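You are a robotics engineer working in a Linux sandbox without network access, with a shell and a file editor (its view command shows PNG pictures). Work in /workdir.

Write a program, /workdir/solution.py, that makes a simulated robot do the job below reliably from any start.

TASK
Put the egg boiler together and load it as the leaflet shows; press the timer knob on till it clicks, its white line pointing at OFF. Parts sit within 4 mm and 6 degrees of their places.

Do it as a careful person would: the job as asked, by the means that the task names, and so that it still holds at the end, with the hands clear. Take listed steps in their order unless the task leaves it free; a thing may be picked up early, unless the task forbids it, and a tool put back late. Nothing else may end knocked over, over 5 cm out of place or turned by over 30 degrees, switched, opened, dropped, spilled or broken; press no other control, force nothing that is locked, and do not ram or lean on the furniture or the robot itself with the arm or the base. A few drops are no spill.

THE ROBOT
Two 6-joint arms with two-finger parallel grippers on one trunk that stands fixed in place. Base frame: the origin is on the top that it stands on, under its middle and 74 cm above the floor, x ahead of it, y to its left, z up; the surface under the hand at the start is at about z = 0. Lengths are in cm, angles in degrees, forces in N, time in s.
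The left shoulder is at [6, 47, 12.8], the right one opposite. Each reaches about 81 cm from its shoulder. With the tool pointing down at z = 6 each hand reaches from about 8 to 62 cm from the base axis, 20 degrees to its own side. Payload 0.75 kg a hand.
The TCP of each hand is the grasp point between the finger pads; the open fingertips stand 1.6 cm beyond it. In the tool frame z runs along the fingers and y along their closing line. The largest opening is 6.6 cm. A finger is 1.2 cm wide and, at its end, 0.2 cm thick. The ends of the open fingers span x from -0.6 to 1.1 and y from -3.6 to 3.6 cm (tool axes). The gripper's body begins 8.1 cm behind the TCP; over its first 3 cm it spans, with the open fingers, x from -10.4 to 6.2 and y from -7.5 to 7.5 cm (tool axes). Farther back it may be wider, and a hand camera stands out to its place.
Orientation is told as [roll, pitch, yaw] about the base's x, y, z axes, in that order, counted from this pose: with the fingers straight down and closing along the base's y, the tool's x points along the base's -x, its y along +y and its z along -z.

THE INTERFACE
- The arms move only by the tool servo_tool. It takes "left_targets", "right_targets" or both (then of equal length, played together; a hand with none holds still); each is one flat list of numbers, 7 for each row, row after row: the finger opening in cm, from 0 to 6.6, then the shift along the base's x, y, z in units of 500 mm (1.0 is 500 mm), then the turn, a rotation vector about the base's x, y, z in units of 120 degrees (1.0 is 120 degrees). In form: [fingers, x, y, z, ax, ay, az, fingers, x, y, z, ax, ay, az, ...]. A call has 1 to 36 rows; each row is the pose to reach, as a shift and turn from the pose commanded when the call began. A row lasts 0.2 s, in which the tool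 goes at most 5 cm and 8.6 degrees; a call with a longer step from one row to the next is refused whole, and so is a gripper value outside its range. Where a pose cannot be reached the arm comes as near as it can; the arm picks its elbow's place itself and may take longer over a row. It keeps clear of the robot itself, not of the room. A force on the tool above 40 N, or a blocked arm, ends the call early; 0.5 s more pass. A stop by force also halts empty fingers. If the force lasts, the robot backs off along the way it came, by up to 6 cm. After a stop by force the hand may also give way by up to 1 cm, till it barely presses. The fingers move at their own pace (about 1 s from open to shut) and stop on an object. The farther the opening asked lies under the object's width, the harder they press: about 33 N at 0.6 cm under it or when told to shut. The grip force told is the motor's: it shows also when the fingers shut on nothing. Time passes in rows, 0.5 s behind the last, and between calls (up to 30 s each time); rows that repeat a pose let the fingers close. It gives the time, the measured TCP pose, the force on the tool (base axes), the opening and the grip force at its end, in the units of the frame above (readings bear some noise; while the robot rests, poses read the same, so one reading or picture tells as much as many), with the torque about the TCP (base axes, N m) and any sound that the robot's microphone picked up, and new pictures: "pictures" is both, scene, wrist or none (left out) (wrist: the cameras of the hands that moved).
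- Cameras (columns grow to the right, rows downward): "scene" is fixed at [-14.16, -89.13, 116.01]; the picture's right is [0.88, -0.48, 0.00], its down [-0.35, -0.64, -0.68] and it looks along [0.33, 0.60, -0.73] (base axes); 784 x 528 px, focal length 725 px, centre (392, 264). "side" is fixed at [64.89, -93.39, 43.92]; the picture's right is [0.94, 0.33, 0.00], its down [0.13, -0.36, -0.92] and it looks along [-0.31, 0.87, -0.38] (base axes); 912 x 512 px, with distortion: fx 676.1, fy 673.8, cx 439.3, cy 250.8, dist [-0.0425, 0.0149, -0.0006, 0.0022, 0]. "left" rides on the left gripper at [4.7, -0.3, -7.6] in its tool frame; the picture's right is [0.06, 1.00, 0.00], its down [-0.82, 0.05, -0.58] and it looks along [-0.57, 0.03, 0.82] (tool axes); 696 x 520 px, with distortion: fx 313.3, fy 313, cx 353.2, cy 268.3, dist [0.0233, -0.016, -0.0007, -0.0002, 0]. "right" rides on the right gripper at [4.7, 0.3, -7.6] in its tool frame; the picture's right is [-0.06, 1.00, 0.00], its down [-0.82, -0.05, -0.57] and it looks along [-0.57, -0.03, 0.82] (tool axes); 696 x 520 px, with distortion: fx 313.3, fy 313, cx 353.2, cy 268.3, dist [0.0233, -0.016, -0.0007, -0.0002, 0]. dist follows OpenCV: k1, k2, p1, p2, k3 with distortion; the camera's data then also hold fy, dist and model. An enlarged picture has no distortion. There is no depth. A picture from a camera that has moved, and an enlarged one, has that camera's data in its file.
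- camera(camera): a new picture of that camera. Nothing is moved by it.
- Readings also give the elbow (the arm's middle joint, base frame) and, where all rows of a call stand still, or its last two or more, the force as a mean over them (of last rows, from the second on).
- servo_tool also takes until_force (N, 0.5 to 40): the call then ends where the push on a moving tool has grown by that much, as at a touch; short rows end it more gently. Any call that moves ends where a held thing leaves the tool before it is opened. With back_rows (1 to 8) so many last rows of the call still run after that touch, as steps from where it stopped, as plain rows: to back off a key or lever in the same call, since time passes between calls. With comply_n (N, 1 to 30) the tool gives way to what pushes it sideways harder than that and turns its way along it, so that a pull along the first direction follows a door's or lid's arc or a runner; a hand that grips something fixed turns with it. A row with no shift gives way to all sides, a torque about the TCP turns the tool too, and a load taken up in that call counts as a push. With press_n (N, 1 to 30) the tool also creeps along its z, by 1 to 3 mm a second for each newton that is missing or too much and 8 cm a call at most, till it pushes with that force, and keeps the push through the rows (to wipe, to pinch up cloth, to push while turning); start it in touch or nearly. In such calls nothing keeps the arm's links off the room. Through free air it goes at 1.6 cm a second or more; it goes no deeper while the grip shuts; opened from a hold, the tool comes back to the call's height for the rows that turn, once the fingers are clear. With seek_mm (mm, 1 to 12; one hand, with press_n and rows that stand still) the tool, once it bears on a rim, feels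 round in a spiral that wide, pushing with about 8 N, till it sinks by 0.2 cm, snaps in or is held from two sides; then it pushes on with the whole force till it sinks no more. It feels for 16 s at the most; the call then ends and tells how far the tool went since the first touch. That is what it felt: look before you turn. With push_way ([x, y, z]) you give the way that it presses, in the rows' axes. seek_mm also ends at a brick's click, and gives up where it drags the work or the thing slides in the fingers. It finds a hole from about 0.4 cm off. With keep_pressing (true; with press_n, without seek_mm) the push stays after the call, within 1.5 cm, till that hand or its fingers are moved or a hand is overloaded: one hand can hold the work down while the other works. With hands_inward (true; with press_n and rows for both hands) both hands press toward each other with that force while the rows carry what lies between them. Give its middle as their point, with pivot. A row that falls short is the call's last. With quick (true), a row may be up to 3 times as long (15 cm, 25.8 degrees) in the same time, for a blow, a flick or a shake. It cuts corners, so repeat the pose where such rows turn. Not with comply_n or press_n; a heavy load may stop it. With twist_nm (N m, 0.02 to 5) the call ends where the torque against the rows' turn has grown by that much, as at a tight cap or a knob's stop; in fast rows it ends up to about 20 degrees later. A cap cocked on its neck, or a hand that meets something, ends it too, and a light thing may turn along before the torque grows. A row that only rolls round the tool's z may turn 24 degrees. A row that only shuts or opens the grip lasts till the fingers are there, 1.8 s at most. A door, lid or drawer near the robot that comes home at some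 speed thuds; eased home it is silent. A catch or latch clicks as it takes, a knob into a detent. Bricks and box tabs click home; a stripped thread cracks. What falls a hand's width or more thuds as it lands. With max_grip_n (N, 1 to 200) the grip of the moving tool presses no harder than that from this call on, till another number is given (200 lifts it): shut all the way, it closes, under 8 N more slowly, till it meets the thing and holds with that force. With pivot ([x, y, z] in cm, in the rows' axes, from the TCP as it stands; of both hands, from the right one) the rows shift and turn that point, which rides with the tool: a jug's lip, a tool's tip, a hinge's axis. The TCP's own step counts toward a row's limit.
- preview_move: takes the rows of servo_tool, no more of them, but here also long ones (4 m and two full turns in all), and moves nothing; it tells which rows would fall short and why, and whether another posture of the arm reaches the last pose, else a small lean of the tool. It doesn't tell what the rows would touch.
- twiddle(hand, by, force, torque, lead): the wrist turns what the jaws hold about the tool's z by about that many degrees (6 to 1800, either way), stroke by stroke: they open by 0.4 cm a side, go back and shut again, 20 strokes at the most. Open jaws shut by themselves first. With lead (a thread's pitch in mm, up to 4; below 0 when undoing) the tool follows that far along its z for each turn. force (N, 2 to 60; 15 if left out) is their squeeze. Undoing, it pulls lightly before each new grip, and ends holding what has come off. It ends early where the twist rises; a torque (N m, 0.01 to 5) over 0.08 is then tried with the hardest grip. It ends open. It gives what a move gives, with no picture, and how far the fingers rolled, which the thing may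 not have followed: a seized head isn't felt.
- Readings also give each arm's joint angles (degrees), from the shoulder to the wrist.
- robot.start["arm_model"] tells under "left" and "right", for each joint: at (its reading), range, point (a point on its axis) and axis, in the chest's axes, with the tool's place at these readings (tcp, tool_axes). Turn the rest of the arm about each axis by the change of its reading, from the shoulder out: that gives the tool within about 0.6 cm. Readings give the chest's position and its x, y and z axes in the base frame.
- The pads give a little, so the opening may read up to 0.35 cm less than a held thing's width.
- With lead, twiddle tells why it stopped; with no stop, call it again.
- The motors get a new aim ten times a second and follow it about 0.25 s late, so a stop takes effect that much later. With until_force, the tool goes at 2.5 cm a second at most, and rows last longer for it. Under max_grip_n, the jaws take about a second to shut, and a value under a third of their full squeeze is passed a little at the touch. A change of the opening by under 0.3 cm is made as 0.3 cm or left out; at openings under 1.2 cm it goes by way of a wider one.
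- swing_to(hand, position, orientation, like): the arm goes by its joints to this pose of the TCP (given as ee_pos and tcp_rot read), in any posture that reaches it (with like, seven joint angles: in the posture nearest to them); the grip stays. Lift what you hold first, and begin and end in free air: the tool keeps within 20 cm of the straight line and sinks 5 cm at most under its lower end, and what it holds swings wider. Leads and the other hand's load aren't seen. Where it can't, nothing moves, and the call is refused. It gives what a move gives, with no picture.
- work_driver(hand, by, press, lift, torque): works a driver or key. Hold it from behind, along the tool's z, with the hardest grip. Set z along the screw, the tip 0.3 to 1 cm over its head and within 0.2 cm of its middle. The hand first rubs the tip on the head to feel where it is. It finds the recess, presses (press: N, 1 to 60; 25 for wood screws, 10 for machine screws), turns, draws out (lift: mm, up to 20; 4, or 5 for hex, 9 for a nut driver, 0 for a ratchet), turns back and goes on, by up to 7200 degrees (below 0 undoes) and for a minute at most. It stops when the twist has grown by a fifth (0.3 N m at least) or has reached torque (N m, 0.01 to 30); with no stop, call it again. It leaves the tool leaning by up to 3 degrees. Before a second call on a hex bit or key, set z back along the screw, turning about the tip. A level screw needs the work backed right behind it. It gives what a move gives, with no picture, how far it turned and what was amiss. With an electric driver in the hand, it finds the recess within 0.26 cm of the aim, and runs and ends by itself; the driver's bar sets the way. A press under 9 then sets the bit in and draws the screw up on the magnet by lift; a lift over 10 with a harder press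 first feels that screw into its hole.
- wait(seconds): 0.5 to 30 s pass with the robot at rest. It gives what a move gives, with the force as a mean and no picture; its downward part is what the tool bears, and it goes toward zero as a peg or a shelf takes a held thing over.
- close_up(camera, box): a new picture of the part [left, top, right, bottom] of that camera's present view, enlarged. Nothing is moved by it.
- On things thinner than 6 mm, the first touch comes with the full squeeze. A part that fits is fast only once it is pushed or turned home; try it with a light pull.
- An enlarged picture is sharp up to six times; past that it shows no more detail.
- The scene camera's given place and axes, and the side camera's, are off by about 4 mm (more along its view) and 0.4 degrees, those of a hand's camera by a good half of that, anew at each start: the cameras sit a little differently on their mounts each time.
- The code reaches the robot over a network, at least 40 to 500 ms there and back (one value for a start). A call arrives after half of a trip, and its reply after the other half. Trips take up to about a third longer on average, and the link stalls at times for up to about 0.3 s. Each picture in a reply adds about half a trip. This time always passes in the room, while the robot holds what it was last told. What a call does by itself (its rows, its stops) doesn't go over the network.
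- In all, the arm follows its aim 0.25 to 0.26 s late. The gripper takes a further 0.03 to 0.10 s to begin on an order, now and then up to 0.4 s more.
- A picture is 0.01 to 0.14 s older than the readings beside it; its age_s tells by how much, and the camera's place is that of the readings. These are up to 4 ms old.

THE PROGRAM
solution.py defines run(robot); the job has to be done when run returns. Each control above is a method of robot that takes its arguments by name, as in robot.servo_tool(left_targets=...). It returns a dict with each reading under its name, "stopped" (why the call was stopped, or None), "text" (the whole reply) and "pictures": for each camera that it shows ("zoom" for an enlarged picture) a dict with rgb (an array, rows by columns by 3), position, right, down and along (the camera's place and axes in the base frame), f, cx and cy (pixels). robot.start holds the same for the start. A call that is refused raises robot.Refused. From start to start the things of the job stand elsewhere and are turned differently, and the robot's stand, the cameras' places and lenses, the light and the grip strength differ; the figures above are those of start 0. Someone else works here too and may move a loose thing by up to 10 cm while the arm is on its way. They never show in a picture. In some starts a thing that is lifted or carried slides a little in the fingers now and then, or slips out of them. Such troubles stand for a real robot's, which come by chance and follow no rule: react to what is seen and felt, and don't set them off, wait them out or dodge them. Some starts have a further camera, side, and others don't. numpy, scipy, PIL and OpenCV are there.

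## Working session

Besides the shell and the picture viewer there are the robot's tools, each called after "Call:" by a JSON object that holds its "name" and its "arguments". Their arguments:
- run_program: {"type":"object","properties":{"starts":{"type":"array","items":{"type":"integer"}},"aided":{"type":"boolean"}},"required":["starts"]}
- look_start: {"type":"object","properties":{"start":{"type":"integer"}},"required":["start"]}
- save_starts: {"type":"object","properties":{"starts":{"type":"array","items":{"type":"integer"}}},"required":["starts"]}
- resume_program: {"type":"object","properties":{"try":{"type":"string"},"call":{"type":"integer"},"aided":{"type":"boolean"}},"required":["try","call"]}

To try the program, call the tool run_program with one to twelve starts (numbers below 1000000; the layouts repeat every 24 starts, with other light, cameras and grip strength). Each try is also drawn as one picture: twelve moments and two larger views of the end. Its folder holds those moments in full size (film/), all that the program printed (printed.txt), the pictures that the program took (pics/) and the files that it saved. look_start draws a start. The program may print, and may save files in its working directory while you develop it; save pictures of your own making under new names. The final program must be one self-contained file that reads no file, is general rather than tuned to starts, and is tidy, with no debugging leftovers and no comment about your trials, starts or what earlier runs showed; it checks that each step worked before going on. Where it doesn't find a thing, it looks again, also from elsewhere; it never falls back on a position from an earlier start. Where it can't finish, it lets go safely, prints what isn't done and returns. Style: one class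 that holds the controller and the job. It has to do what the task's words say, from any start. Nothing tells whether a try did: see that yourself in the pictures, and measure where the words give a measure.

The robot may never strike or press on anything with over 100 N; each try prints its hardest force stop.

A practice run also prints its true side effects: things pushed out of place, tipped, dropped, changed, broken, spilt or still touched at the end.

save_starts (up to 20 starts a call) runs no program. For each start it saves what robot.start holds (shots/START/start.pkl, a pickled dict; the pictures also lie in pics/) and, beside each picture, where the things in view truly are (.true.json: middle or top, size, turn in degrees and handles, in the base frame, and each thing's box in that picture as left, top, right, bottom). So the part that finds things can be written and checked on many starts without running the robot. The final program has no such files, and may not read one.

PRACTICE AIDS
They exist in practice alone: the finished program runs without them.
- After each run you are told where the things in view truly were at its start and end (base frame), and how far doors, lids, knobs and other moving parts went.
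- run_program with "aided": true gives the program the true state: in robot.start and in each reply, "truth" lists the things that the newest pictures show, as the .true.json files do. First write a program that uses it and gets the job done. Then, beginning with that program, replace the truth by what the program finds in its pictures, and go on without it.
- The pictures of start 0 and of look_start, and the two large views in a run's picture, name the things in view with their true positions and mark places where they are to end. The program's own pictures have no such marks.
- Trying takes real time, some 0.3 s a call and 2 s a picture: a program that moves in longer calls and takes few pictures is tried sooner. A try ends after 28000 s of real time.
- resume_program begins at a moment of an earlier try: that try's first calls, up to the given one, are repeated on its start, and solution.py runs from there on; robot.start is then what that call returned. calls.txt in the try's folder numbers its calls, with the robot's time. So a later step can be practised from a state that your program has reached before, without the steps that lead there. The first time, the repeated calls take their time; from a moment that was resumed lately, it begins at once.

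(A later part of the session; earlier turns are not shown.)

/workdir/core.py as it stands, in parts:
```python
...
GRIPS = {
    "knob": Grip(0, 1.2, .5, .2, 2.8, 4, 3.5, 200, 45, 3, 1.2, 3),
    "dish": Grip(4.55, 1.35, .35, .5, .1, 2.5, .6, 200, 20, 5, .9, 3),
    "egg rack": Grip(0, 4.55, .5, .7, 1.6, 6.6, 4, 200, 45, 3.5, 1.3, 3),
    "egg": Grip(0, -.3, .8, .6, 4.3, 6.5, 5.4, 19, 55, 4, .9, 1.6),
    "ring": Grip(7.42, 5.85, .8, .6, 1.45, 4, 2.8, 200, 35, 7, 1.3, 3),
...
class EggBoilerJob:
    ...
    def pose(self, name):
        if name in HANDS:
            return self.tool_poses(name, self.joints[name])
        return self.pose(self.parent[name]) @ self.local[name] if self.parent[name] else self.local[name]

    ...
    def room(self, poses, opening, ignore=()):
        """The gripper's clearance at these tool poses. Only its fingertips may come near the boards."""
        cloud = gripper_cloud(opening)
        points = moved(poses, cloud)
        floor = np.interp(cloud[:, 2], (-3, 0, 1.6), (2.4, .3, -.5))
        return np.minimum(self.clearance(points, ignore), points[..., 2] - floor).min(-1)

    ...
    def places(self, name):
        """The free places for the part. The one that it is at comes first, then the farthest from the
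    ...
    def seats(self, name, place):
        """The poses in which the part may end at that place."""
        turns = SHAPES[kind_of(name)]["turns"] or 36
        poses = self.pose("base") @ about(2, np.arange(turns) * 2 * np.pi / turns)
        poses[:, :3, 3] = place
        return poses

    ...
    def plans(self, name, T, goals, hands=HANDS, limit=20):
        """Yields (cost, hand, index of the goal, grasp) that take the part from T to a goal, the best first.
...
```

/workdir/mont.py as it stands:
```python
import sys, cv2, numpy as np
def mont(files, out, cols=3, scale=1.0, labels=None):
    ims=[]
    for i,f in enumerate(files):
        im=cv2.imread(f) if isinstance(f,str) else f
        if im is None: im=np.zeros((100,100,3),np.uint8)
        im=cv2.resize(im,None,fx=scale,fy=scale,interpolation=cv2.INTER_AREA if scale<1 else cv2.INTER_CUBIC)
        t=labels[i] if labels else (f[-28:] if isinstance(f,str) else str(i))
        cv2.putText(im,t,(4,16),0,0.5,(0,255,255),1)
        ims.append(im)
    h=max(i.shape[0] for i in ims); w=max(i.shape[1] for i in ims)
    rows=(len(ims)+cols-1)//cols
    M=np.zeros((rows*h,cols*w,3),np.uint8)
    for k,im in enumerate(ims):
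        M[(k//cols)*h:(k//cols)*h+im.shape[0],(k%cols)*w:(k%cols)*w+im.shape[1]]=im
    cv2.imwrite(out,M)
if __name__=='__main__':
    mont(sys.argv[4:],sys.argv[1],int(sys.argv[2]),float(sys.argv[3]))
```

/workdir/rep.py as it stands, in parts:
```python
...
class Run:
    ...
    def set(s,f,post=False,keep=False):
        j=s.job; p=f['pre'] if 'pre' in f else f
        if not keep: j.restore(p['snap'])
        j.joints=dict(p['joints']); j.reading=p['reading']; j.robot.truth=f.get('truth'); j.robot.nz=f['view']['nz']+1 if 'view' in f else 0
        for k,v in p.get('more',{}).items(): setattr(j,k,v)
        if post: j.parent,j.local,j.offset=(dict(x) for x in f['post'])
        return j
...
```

```bash
cd /workdir; awk '/INSTALL dish/{f=1} f' runs/031_start109/printed.txt | cut -c1-230 | head -64; grep -h "DONE dish" runs/02[2-9]_start*/printed.txt runs/03*_start*/printed.txt | sed 's/.*TRUE//' | tr -d '[]' | awk '{printf "%s,%s,%s(t%s) ",$1,$2,$3,$5}'
```

```text
[119 z55] INSTALL dish call 119 clock 196.0
[119 z55] MOVE dish
[119 z55] ROUTE dish right z [-0.  0. -1.] y [-0.64  0.77  0.  ]  [ 26.1  -35.05   1.45]
[120 z55] travel left [27.33 18.25 23.65] q [-53. -12. 109.  -1.  41.   4.] miss [-0.18  0.03  0.23] 12.7s cpu 0.0
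[121 z55] travel right [ 23.46 -31.35   8.76] q [ 43.  -6. 124.  -2.  59.   5.] miss [-0.05 -0.21 -0.37] 3.1s cpu 0.0
[122 z56] track right56 dish True [0.85] err [-0.79  0.09 -0.1 ] tilt 0.1/0
[123 z56] glide (0.25,) [2.28 0.19] left [-0.16 -0.08 -0.05] [-0.12  0.23  0.08] F [2.2, -0.5, 4.3]
[124 z57] track right57 dish True [0.85] err [-0.79  0.1  -0.08] tilt 0.1/0
[128 z57] glide () [1.53 0.14 0.21 0.12 0.09] left [ 0.07 -0.04  0.05] [ 0.02 -0.3  -0.22] F [-5.8, -3.3, -0.6]
[129 z57] fingers (0, 200) 0.26 33.3
[130 z57] glide (1,) [1.8  0.07] left [-0.02 -0.01 -0.08] [-0.34 -0.01 -0.4 ] F [-2.0, -0.4, -7.0]
[131 z58] track right58 dish True [0.82] err [-0.78  0.12 -0.05] tilt 0.6/0
[131 z58]   in hand: shift [ 0.    0.1  -0.13] turn [-0.11 -0.72  0.79] | dish in base [12.16 36.12  3.85] turn [0.04 0.64]
[132 z58] travel right [35.59 -1.66 10.96] q [ 59.  52.  40.  -4.  86. -68.] miss [0.15 0.03 0.55] 4.9s cpu 0.1
[133 z59] track left 59 base True [0.82] err [-0.49  0.18 -0.  ] tilt 0.1/0 yaw -0.0
[133 z59] track left 59 dish True [0.64, 0.67] err [-0.46  0.14  0.04] tilt 0.8/1
[134 z60] track right60 base True [0.87] err [-0.49  0.17 -0.01] tilt 0.1/0 yaw -0.0
[134 z60] track right60 dish True [0.86] err [-0.47  0.09  0.03] tilt 0.5/1
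[134 z60]   in hand: shift [ 0.    0.07 -0.1 ] turn [-0.24 -0.93  0.76] | dish in base [ 0.07 -0.02  8.33] turn [-0.   -0.53] TRUE [ 0.1  -0.08  9.1 ] tilt 1 yaw -172.0
[135 z60] glide (0.3, 1, 0.6) [1.46] left [0.24 0.1  0.34] [ 0.83 -0.43 -0.56] F [1.6, 2.6, 4.1]
[136 z61] track left 61 base True [0.77] err [-0.5   0.15 -0.01] tilt 0.1/0 yaw -0.1
[136 z61] track left 61 dish True [0.72] err [-0.5   0.15  0.04] tilt 0.8/1
[137 z62] track right62 base True [0.89] err [-0.5   0.16 -0.01] tilt 0.1/0 yaw -0.0
[137 z62] track right62 dish True [0.81] err [-0.46  0.11 -0.01] tilt 0.9/1
[137 z62]   in hand: shift [-0.01  0.07 -0.02] turn [ 0.19 -0.52  0.85] | dish in base [0.25 0.09 5.4 ] turn [ 0.25 -0.8 ] TRUE [0.3  0.02 6.2 ] tilt 1 yaw -171.0
[142 z62] glide (0.1, 5, 0.6) [0.4  0.3  0.51 0.13 0.26] left [ 0.02 -0.03 -0.18] [ 0.09  0.04 -0.06] F [-1.5, -3.3, -6.1]
[143 z62] glide (0, 1, 0.6) [0.56] left [-0.03 -0.2  -0.23] [-0.16 -0.12  0.09] F [-0.6, -0.2, 3.0]
[144 z63] track left 63 base True [0.73] err [-0.5   0.18 -0.01] tilt 0.1/0 yaw -0.0
[144 z63] track left 63 dish True [0.78] err [-0.48  0.15 -0.05] tilt 0.4/0
[145 z64] track right64 base True [0.89] err [-0.5   0.18 -0.01] tilt 0.1/0 yaw -0.0
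[145 z64] track right64 dish True [0.76] err [-0.46  0.11  0.01] tilt 0.5/0
[145 z64]   in hand: shift [-0.01  0.06 -0.05] turn [-0.03 -0.81  0.84] | dish in base [-0.03 -0.22  4.32] turn [-0.55  0.22] TRUE [ 0.01 -0.29  5.1 ] tilt 0 yaw -172.0
[146 z64] glide (0.15, 2, 0.6) [0.25 0.1 ] left [-0.03 -0.05  0.15] [-0.34  0.38  0.46] F [12.8, 16.6, 0.3]
[147 z64] fingers (0.76,) 0.76 0.1
[148 z64] glide (1, 2) [2.4  0.45] left [0.27 0.22 0.44] [ 0.91 -0.46 -0.11] F [0.2, -1.0, -5.4]
[149 z64] travel right [35.46 -5.31 23.97] q [56. 33. 48. -3. 82.  3.] miss [ 0.1   0.05 -0.22] 3.7s cpu 0.0
[150 z65] track left 65 base True [0.69] err [-0.5   0.18 -0.01] tilt 0.1/0 yaw -0.0
[150 z65] track left 65 dish True [0.86] err [-0.49  0.15 -0.05] tilt 2.5/3
[151 z66] track right66 base True [0.82] err [-0.5   0.18 -0.01] tilt 0.1/0 yaw 0.0
[151 z66] track right66 dish True [0.84] err [-0.53  0.2  -0.01] tilt 2.7/3
[151 z66]   placed: dish in base [0.25 0.24 4.19] turn [-2.02 -1.82] misfit 0.90 TRUE [0.19 0.22 5.  ] tilt 3 yaw -172.0
[151 z66] MOVE dish
Trying again: no grasp brings the dish to its place.
[151 z66] RECOVER dish
[151 z66] LOCATE dish
[152 z66] travel right [32.39 -9.61 31.62] q [56. 24. 47. -3. 92.  3.] miss [ 0.12  0.17 -0.11] 7.8s cpu 0.0
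[153 z67] find right67 dish True [0.25, 0.26, 0.33, 0.2, 0.82, 0.59, 0.21] err [-0.71  0.05  0.12] tilt 3.5/3
[154 z68] find right68 dish True [0.83] err [-0.65  0.08  0.04] tilt 3.3/3
[155 z68] travel right [35.09 -5.65 24.21] q [56. 31. 50. -3. 81.  3.] miss [-0.14  0.12 -0.39] 3.3s cpu 0.0
[156 z69] track left 69 base True [0.75] err [-0.51  0.19 -0.01] tilt 0.1/0 yaw 0.0
[156 z69] track left 69 dish True [0.86] err [-0.56  0.23  0.02] tilt 2.8/3
[157 z70] track right70 base True [0.81] err [-0.5   0.19 -0.01] tilt 0.1/0 yaw 0.0
[157 z70] track right70 dish True [0.84] err [-0.54  0.19 -0.01] tilt 2.8/3
[157 z70]   placed: dish in base [0.26 0.25 4.19] turn [-2.09 -2.02] misfit 0.92 TRUE [0.19 0.22 5.  ] tilt 3 yaw -172.0
[157 z70] MOVE dish
Trying again: no grasp brings the dish to its place.
[157 z70] RECOVER dish
[157 z70] LOCATE dish
[158 z70] travel right [32.37 -9.61 31.62] q [56. 24. 47. -3. 92.  3.] miss [ 0.26  0.02 -0.  ] 7.7s cpu 0.0
[159 z71] find right71 dish True [0.26, 0.23, 0.33, 0.23, 0.82, 0.58, 0.32, 0.08] err [-0.68  0.14  0.07] tilt 3.1/3
[160 z72] find right72 dish True [0.83] err [-0.63  0.12  0.04] tilt 3.3/3
[161 z72] travel right [35.11 -5.61 24.21] q [56. 31. 50. -3. 82.  2.] miss [ 0.02  0.03 -0.44] 3.3s cpu 0.0
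[162 z73] track left 73 base True [0.75] err [-0.51  0.18 -0.01] tilt 0.1/0 yaw 0.0
[162 z73] track left 73 dish True [0.86] err [-0.57  0.24  0.03] tilt 2.8/3
-0.1,-0.05,4.8(t0) 0.,0.,4.8(t0) 0.,-0.04,4.8(t0) 0.,0.,4.8(t0) -0.1,-0.04,4.8(t0) 0.07,0.1,4.8(t0) -0.11,-0.02,4.8(t0) -0.11,-0.11,4.8(t0) 0.,0.,4.8(t0) -0.21,-0.06,4.8(t0) -0.01,-0.12,4.8(t0) -0.11,0.06,4.8(t0) 0.,0.1,4.8(t0) -0.15,-0.05,4.8(t0) 0.1,0.02,4.8(t0) 0.,-0.04,4.8(t0) 0.,-0.1,4.8(t0) 0.,0.,4.8(t0) -0.11,0.06,4.8(t0) -0.11,-0.06,4.8(t0) 0.1,0.04,4.8(t0) -0.,0.06,4.8(t0) -0.1,-0.09,4.8(t0) -0.11,0.06,4.8(t0) -0.1,0.01,4.8(t0) -0.,-0.03,4.8(t0) 0.,0.13,4.8(t0) -0.1,0.,4.8(t0) -0.,-0.15,4.8(t0) -0.1,-0.04,4.8(t0) -0.1,-0.09,4.8(t0) -0.1,-0.05,4.8(t0) -0.,0.06,4.8(t0) -0.1,0.1,4.8(t0) -0.11,-0.02,4.8(t0) 0.,-0.1,4.8(t0) -0.1,0.05,4.8(t0) -0.01,0.07,4.8(t0) -0.01,-0.07,4.8(t0) -0.1,0.04,4.8(t0) 0.,0.04,4.8(t0) 0.1,0.,4.8(t0) -0.11,-0.02,4.8(t0) -0.1,0.01,4.8(t0) -0.01,0.11,4.8(t0) -0.12,-0.02,4.8(t0) -0.1,0.,4.8(t0) -0.01,0.07,4.8(t0) -0.01,-0.07,4.8(t0) 0.,0.13,4.8(t0) -0.1,0.05,4.8(t0) -0.,-0.03,4.8(t0) -0.1,-0.05,4.8(t0) 0.1,0.,4.8(t0) 0.,0.,4.8(t0) 0.1,0.,4.8(t0) -0.1,0.08,4.8(t0) 0.,0.1,4.8(t0) -0.01,-0.03,4.8(t0) -0.1,0.01,4.8(t0) -0.1,-0.05,4.8(t0) -0.01,0.07,4.8(t0) 0.,-0.1,4.8(t0) -0.1,0.04,4.8(t0) -0.,-0.16,4.8(t0) 
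```

```bash
cd /workdir; cat > t6.py <<'EOF'
from rep import *
R=Run('runs/031_start109'); f=[f for f in R.fits if f['name']=='dish' and f['view']['nz']==66][-1]; j=R.set(f,post=True)
for come in (2.5,1.6,1.3,1.1,.9,.7):
    GRIPS['dish']=GRIPS['dish']._replace(come=come); j.gaps={}; j.tried=[]
    p=next(j.plans('dish',j.pose('dish'),j.seats('dish',j.places('dish')[0])),None)
    print(come,p and (round(p[0],2),p[1],(j.pose('dish')@p[3])[:3,2],j.room(j.pose('dish')@p[3],come,['dish'])))
EOF
OMP_NUM_THREADS=1 python t6.py; awk '/DROP lid/{f=1} f' runs/031_start110/printed.txt | grep -v -E "travel|glide" | cut -c1-200 | head -60
```

```text
2.5 None
1.6 (np.float64(4.7), 'left', array([-0.03, -0.03, -1.  ]), np.float64(0.17499999701976776))
1.3 (np.float64(4.18), 'left', array([-0.03, -0.03, -1.  ]), np.float64(0.24622145295143127))
1.1 (np.float64(3.84), 'left', array([-0.05, -0.06, -1.  ]), np.float64(0.3132491111755371))
0.9 (np.float64(3.44), 'left', array([ 0.02, -0.04, -1.  ]), np.float64(0.3758324086666107))
0.7 (np.float64(3.08), 'left', array([-0.  , -0.04, -1.  ]), np.float64(0.45069390535354614))
[485 z191] DROP lid row 16/19 from [38.19  1.17 24.16] landed ([43.9, -24.6, 5.0], 'tilt', 180) base [38.85  1.37]
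Trying again: dropped.
[485 z191] RECOVER lid
[486 z191] fingers (6.6,) 6.59 0.1
[487 z191] LOCATE lid
[489 z192] find right192 lid True [0.26, 0.67, 0.17, 0.31, 0.3, 0.18, 0.11, 0.14] err [-3.77 33.17 -0.16] tilt 1.6/180
[490 z193] find right193 lid True [0.46] err [-3.63 33.9   0.02] tilt 0.6/180
[492 z194] track left 194 base True [0.8] err [ 0.65  0.17 -0.04] tilt 0.2/0 yaw -0.1
[492 z194] track left 194 ring True [0.66] err [ 0.55  0.14 -0.03] tilt 0.2/0
[493 z195] track right195 base True [0.76] err [ 0.65  0.17 -0.04] tilt 0.2/0 yaw -0.1
[493 z195] track right195 ring True [0.78] err [ 0.55  0.13 -0.04] tilt 0.2/0
[495 z196] track left 196 base True [0.69] err [ 0.65  0.17 -0.04] tilt 0.2/0 yaw -0.1
[495 z196] track left 196 cup 1 True [0.92] err [ 0.84 -0.05 -0.27] tilt 1.1/0
[495 z196] track left 196 cup 2 True [0.9] err [ 0.69 -0.19 -0.21] tilt 1.1/0
[496 z197] track right197 base True [0.74] err [ 0.65  0.17 -0.04] tilt 0.2/0 yaw -0.1
[496 z197] track right197 cup 1 True [0.87] err [ 0.63  0.16 -0.03] tilt 0.8/0
[496 z197] track right197 cup 2 True [0.9] err [ 0.5   0.07 -0.01] tilt 0.9/0
[496 z197]   placed: cup 1 in base [-0.13 -4.17 12.24] turn [ 0.65 -0.19] misfit 0.49 TRUE [-0.16 -4.2  13.6 ] tilt 0 yaw 8.0
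[496 z197]   placed: cup 2 in base [-0.11  4.05 12.22] turn [ 0.52 -0.61] misfit 0.33 TRUE [-0.24  3.91 13.6 ] tilt 0 yaw -39.0
[496 z197] MOVE lid
Trying again: no grasp brings the lid to its place.
[496 z197] RECOVER lid
[496 z197] LOCATE lid
[498 z198] find left 198 lid True [0.29, 0.24, 0.22, 0.21, 0.18, 0.36, 0.15, 0.13] err [-6.86 27.56 11.67] tilt 7.3/180
[499 z199] find left 199 lid False [0.31] 
[501 z200] find left 200 lid False [0.24, 0.23, 0.77, 0.21, 0.21, 0.04, 0.26, 0.21] 
[507 z202] track left 202 base True [0.78] err [ 0.65  0.16 -0.04] tilt 0.2/0 yaw -0.1
[507 z202] find left 202 lid True [0.21, 0.61, 0.0, 0.23, 0.2, 0.19, 0.26, 0.22] err [ 8.75 19.35 -0.02] tilt 0.4/180
[508 z203] find left 203 lid True [0.44] err [ 8.92 19.29 -0.12] tilt 1.0/180
[518 z208] track left 208 lid False [0.16, 0.18] err [ 8.92 19.29 -0.12] tilt 1.0/180
[521 z209] track right209 base True [0.77] err [ 0.65  0.16 -0.04] tilt 0.2/0 yaw -0.1
[521 z209] track right209 lid False [0.15, 0.14] err [ 8.92 19.29 -0.12] tilt 1.0/180
[521 z209] find right209 lid True [None, 0.4, 0.23, None, 0.23, 0.25, 0.18, 0.19] err [21.49 13.23  0.3 ] tilt 5.1/180
[524 z211] track right211 lid False [0.09, 0.21] err [ 8.92 19.29 -0.12] tilt 1.0/180
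[524 z211] find right211 lid False [0.25, 0.2, 0.2, 0.24, 0.19, 0.26, 0.22, 0.31] 
[532 z215] track right215 lid False [0.06, 0.16] err [ 8.92 19.29 -0.12] tilt 1.0/180
[536 z217] track right217 base True [0.75] err [ 0.65  0.16 -0.04] tilt 0.2/0 yaw -0.1
[536 z217] track right217 ring True [0.76] err [ 0.53  0.09 -0.04] tilt 0.2/0
[539 z219] track right219 base True [0.73] err [ 0.65  0.16 -0.04] tilt 0.2/0 yaw -0.1
[539 z219] track right219 cup 1 True [0.91] err [ 0.71  0.39 -0.36] tilt 1.6/0
[539 z219] track right219 cup 2 True [0.9] err [ 0.57  0.19 -0.38] tilt 1.4/0
[539 z219]   placed: cup 1 in base [-0.22 -4.45 11.89] turn [0.8  1.55] misfit 0.89 TRUE [-0.16 -4.2  13.6 ] tilt 0 yaw 8.0
[539 z219]   placed: cup 2 in base [-0.19  3.87 11.85] turn [0.94 1.11] misfit 0.64 TRUE [-0.24  3.91 13.6 ] tilt 0 yaw -39.0
[539 z219] MOVE lid
[539 z219] ROUTE lid right z [ 0.26  0.43 -0.87] y [-0.86  0.5  -0.01]  [52.82 -5.31  4.88]
[542 z220] track right220 lid False [-0.78, 0.16] err [ 8.92 19.29 -0.12] tilt 1.0/180
[542 z220] LOCATE lid
[548 z223] find right223 lid False [0.22, 0.22, 0.2, 0.18, 0.3, 0.47, 0.18] 
[552 z224] track left 224 base True [0.75] err [ 0.65  0.16 -0.04] tilt 0.2/0 yaw -0.1
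[552 z224] find left 224 lid True [0.56, 0.23, 0.19, None, 0.15, 0.16, 0.24, 0.13] err [-4.21 12.51 -0.05] tilt 7.3/180
[553 z225] find left 225 lid True [0.45] err [-2.33 10.96 -0.14] tilt 4.3/180
[555 z226] track left 226 base True [0.79] err [ 0.65  0.16 -0.04] tilt 0.2/0 yaw -0.1
[555 z226] track left 226 lid True [0.45, 0.0] err [-2.33 11.01 -0.12] tilt 4.4/180
[559 z228] track left 228 lid False [0.04, 0.0] err [-2.33 11.01 -0.12] tilt 4.4/180
[559 z228] find left 228 lid True [None, 0.45, None, 0.3, 0.42, 0.37, 0.23, 0.23] err [  2.79 -16.61  -0.17] tilt 4.7/180
[567 z232] track right232 base True [0.84] err [ 0.65  0.16 -0.04] tilt 0.2/0 yaw -0.1
[569 z233] track right233 base True [0.86] err [ 0.65  0.16 -0.04] tilt 0.2/0 yaw -0.1
[573 z235] track right235 base True [0.8] err [ 0.65  0.16 -0.04] tilt 0.2/0 yaw -0.1
[573 z235] track right235 lid False [0.13, 0.23] err [-2.32 11.01 -0.12] tilt 4.4/180
[573 z235] find right235 lid True [0.33, None, 0.2, 0.2, 0.41, 0.34] err [-3.73 17.6  10.65] tilt 0.4/180
```

```bash
cd /workdir; python - <<'EOF'
from rep import *
ims=[];lab=[]
for d,z0 in (('030_start99',149),('031_start117',90),('031_start119',144)):
    R=Run('runs/'+d)
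    for z in range(z0,z0+3): ims.append(R.zooms[z]); lab.append(d+' %d'%z)
mont(ims,'view/m.png',3,.66,lab)
EOF
awk '/DROP ring/{f=1} f' runs/031_start119/printed.txt | grep -E "ring" | cut -c1-200 | head -12; awk '/DROP egg rack/{f=1} f' runs/031_start117/printed.txt | grep -E "egg rack" | cut -c1-200 | head -8
```

```text
[355 z143] DROP ring row 14/21 from [44.65 11.41 19.51] landed ([48.5, 15.5, 5.2], 'tilt', 13) base [36.48  1.72]
[355 z143] RECOVER ring
[357 z143] LOCATE ring
[361 z145] find left 145 ring False [0.2, 0.18, 0.32, 0.19, 0.18, 0.18] 
[363 z146] find left 146 ring True [0.27, 0.42, 0.32, 0.2, 0.13] err [-12.6  -68.24  -0.76] tilt 9.7/13
[368 z148] find left 148 ring False [0.31, 0.34, 0.25, 0.26, 0.14, 0.2, 0.15, 0.15] 
[370 z149] find left 149 ring False [0.33, 0.26, 0.26] 
[392 z159] MISSING ring
Trying again: the ring is nowhere to be seen.
[392 z159] RECOVER ring
[392 z159] LOCATE ring
[394 z160] find left 160 ring True [0.51, 0.13, 0.28, 0.13, 0.12, 0.12, 0.21] err [  7.21 -53.91  -2.76] tilt 10.6/13
[218 z89] DROP egg rack row 8/12 from [37.07  3.18 13.85] landed ([33.4, 13.0, 6.9], 'tilt', 33) base [38.14  0.32]
[218 z89] RECOVER egg rack
[220 z89] LOCATE egg rack
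[222 z90] find left 90 egg rack True [0.57, 0.1, 0.15, 0.2, 0.16, 0.08, 0.83] err [-0.   -2.45  1.02] tilt 16.0/33 yaw 14.2
[225 z92] find left 92 egg rack False [0.36, 0.14, 0.07, 0.25, 0.16, 0.12] 
[227 z93] find left 93 egg rack False [0.17, 0.36, 0.16, 0.31, 0.1, 0.13, 0.06] 
[235 z97] find left 95 egg rack True [0.63, 0.43, 0.14, 0.26, 0.33] err [ 0.4  -1.7  -2.78] tilt 18.2/33 yaw 15.1
[244 z104] find left 104 egg rack False [0.66, 0.08, 0.04, 0.06] 
```

View /workdir/view/m.png

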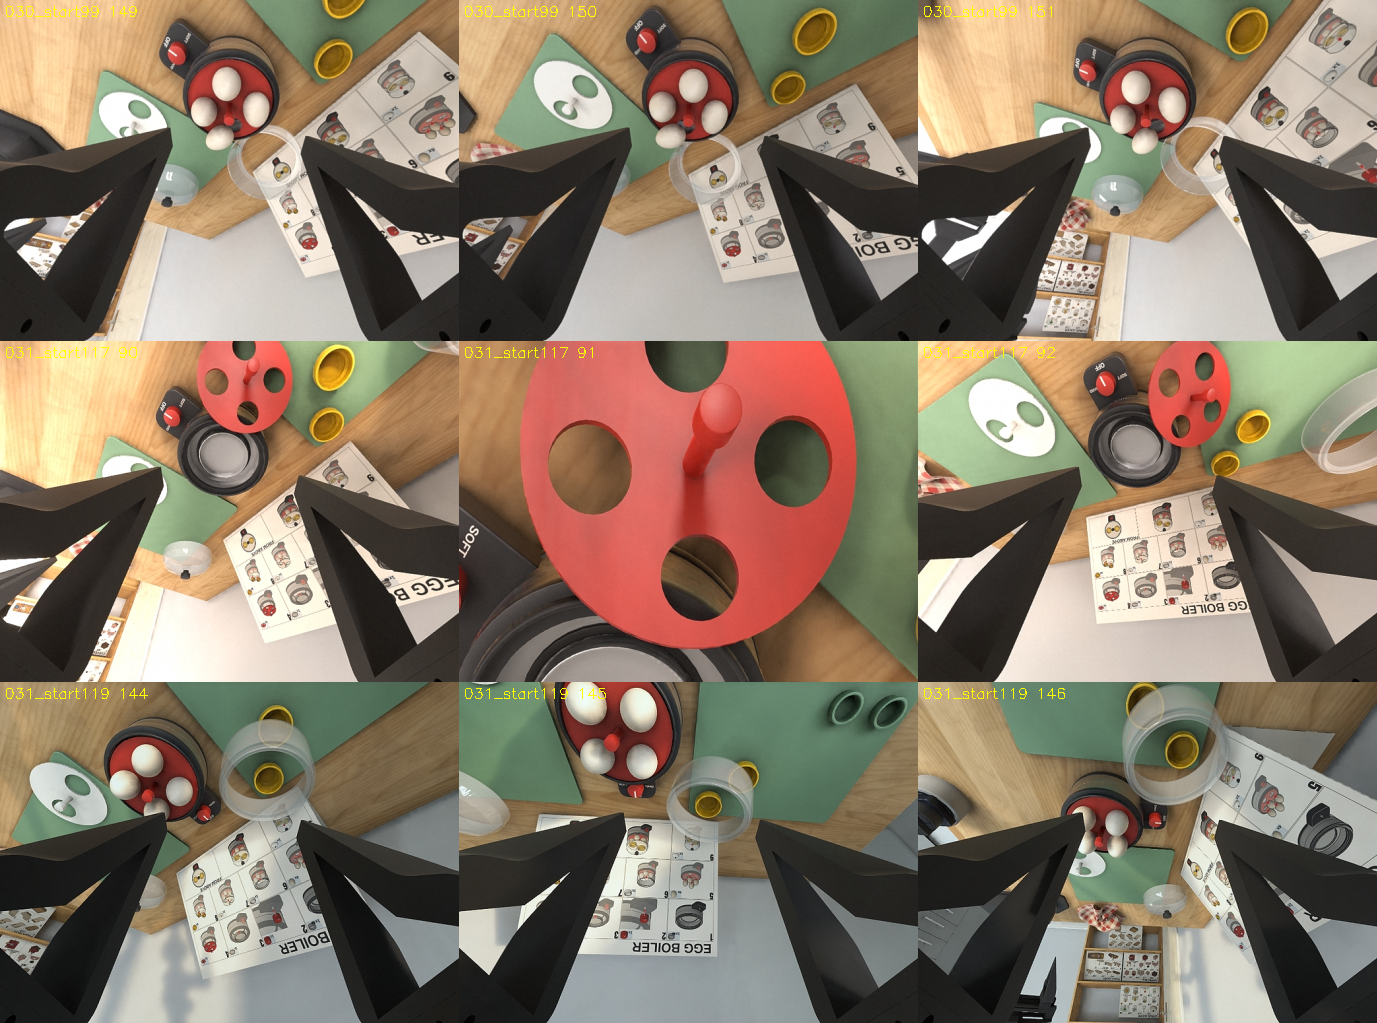

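```bash
cd /workdir && cmp solution.py sol_028.py && cmp core.py sol_028.py && wc -l core.py && ls
```

```text
1449 core.py
__pycache__
a.py
c_.py
core.py
core_v1.py
core_v10.py
core_v11.py
core_v2.py
core_v3.py
core_v4.py
core_v5.py
core_v6.py
core_v7.py
core_v8.py
core_v9.py
dev.py
dg.py
e028.txt
e2.py
e3.py
ed.py
eggfit.py
eggs.pkl
err.pkl
exp1.py
exp_drop.py
fin.py
fr.py
fr2.py
m1.py
m2.py
m3.py
m4.py
m5.py
m6.py
m7.py
meas.py
mont.py
ov.py
p_.py
pics
rep.py
replay.py
res2.py
resid.py
runs
shots
sol_028.py
solution.py
start0
summ.py
t1.py
t2.py
t3.py
t4.py
t5.py
t6.py
truth.py
v0.py
v1.py
view
x1.py
```

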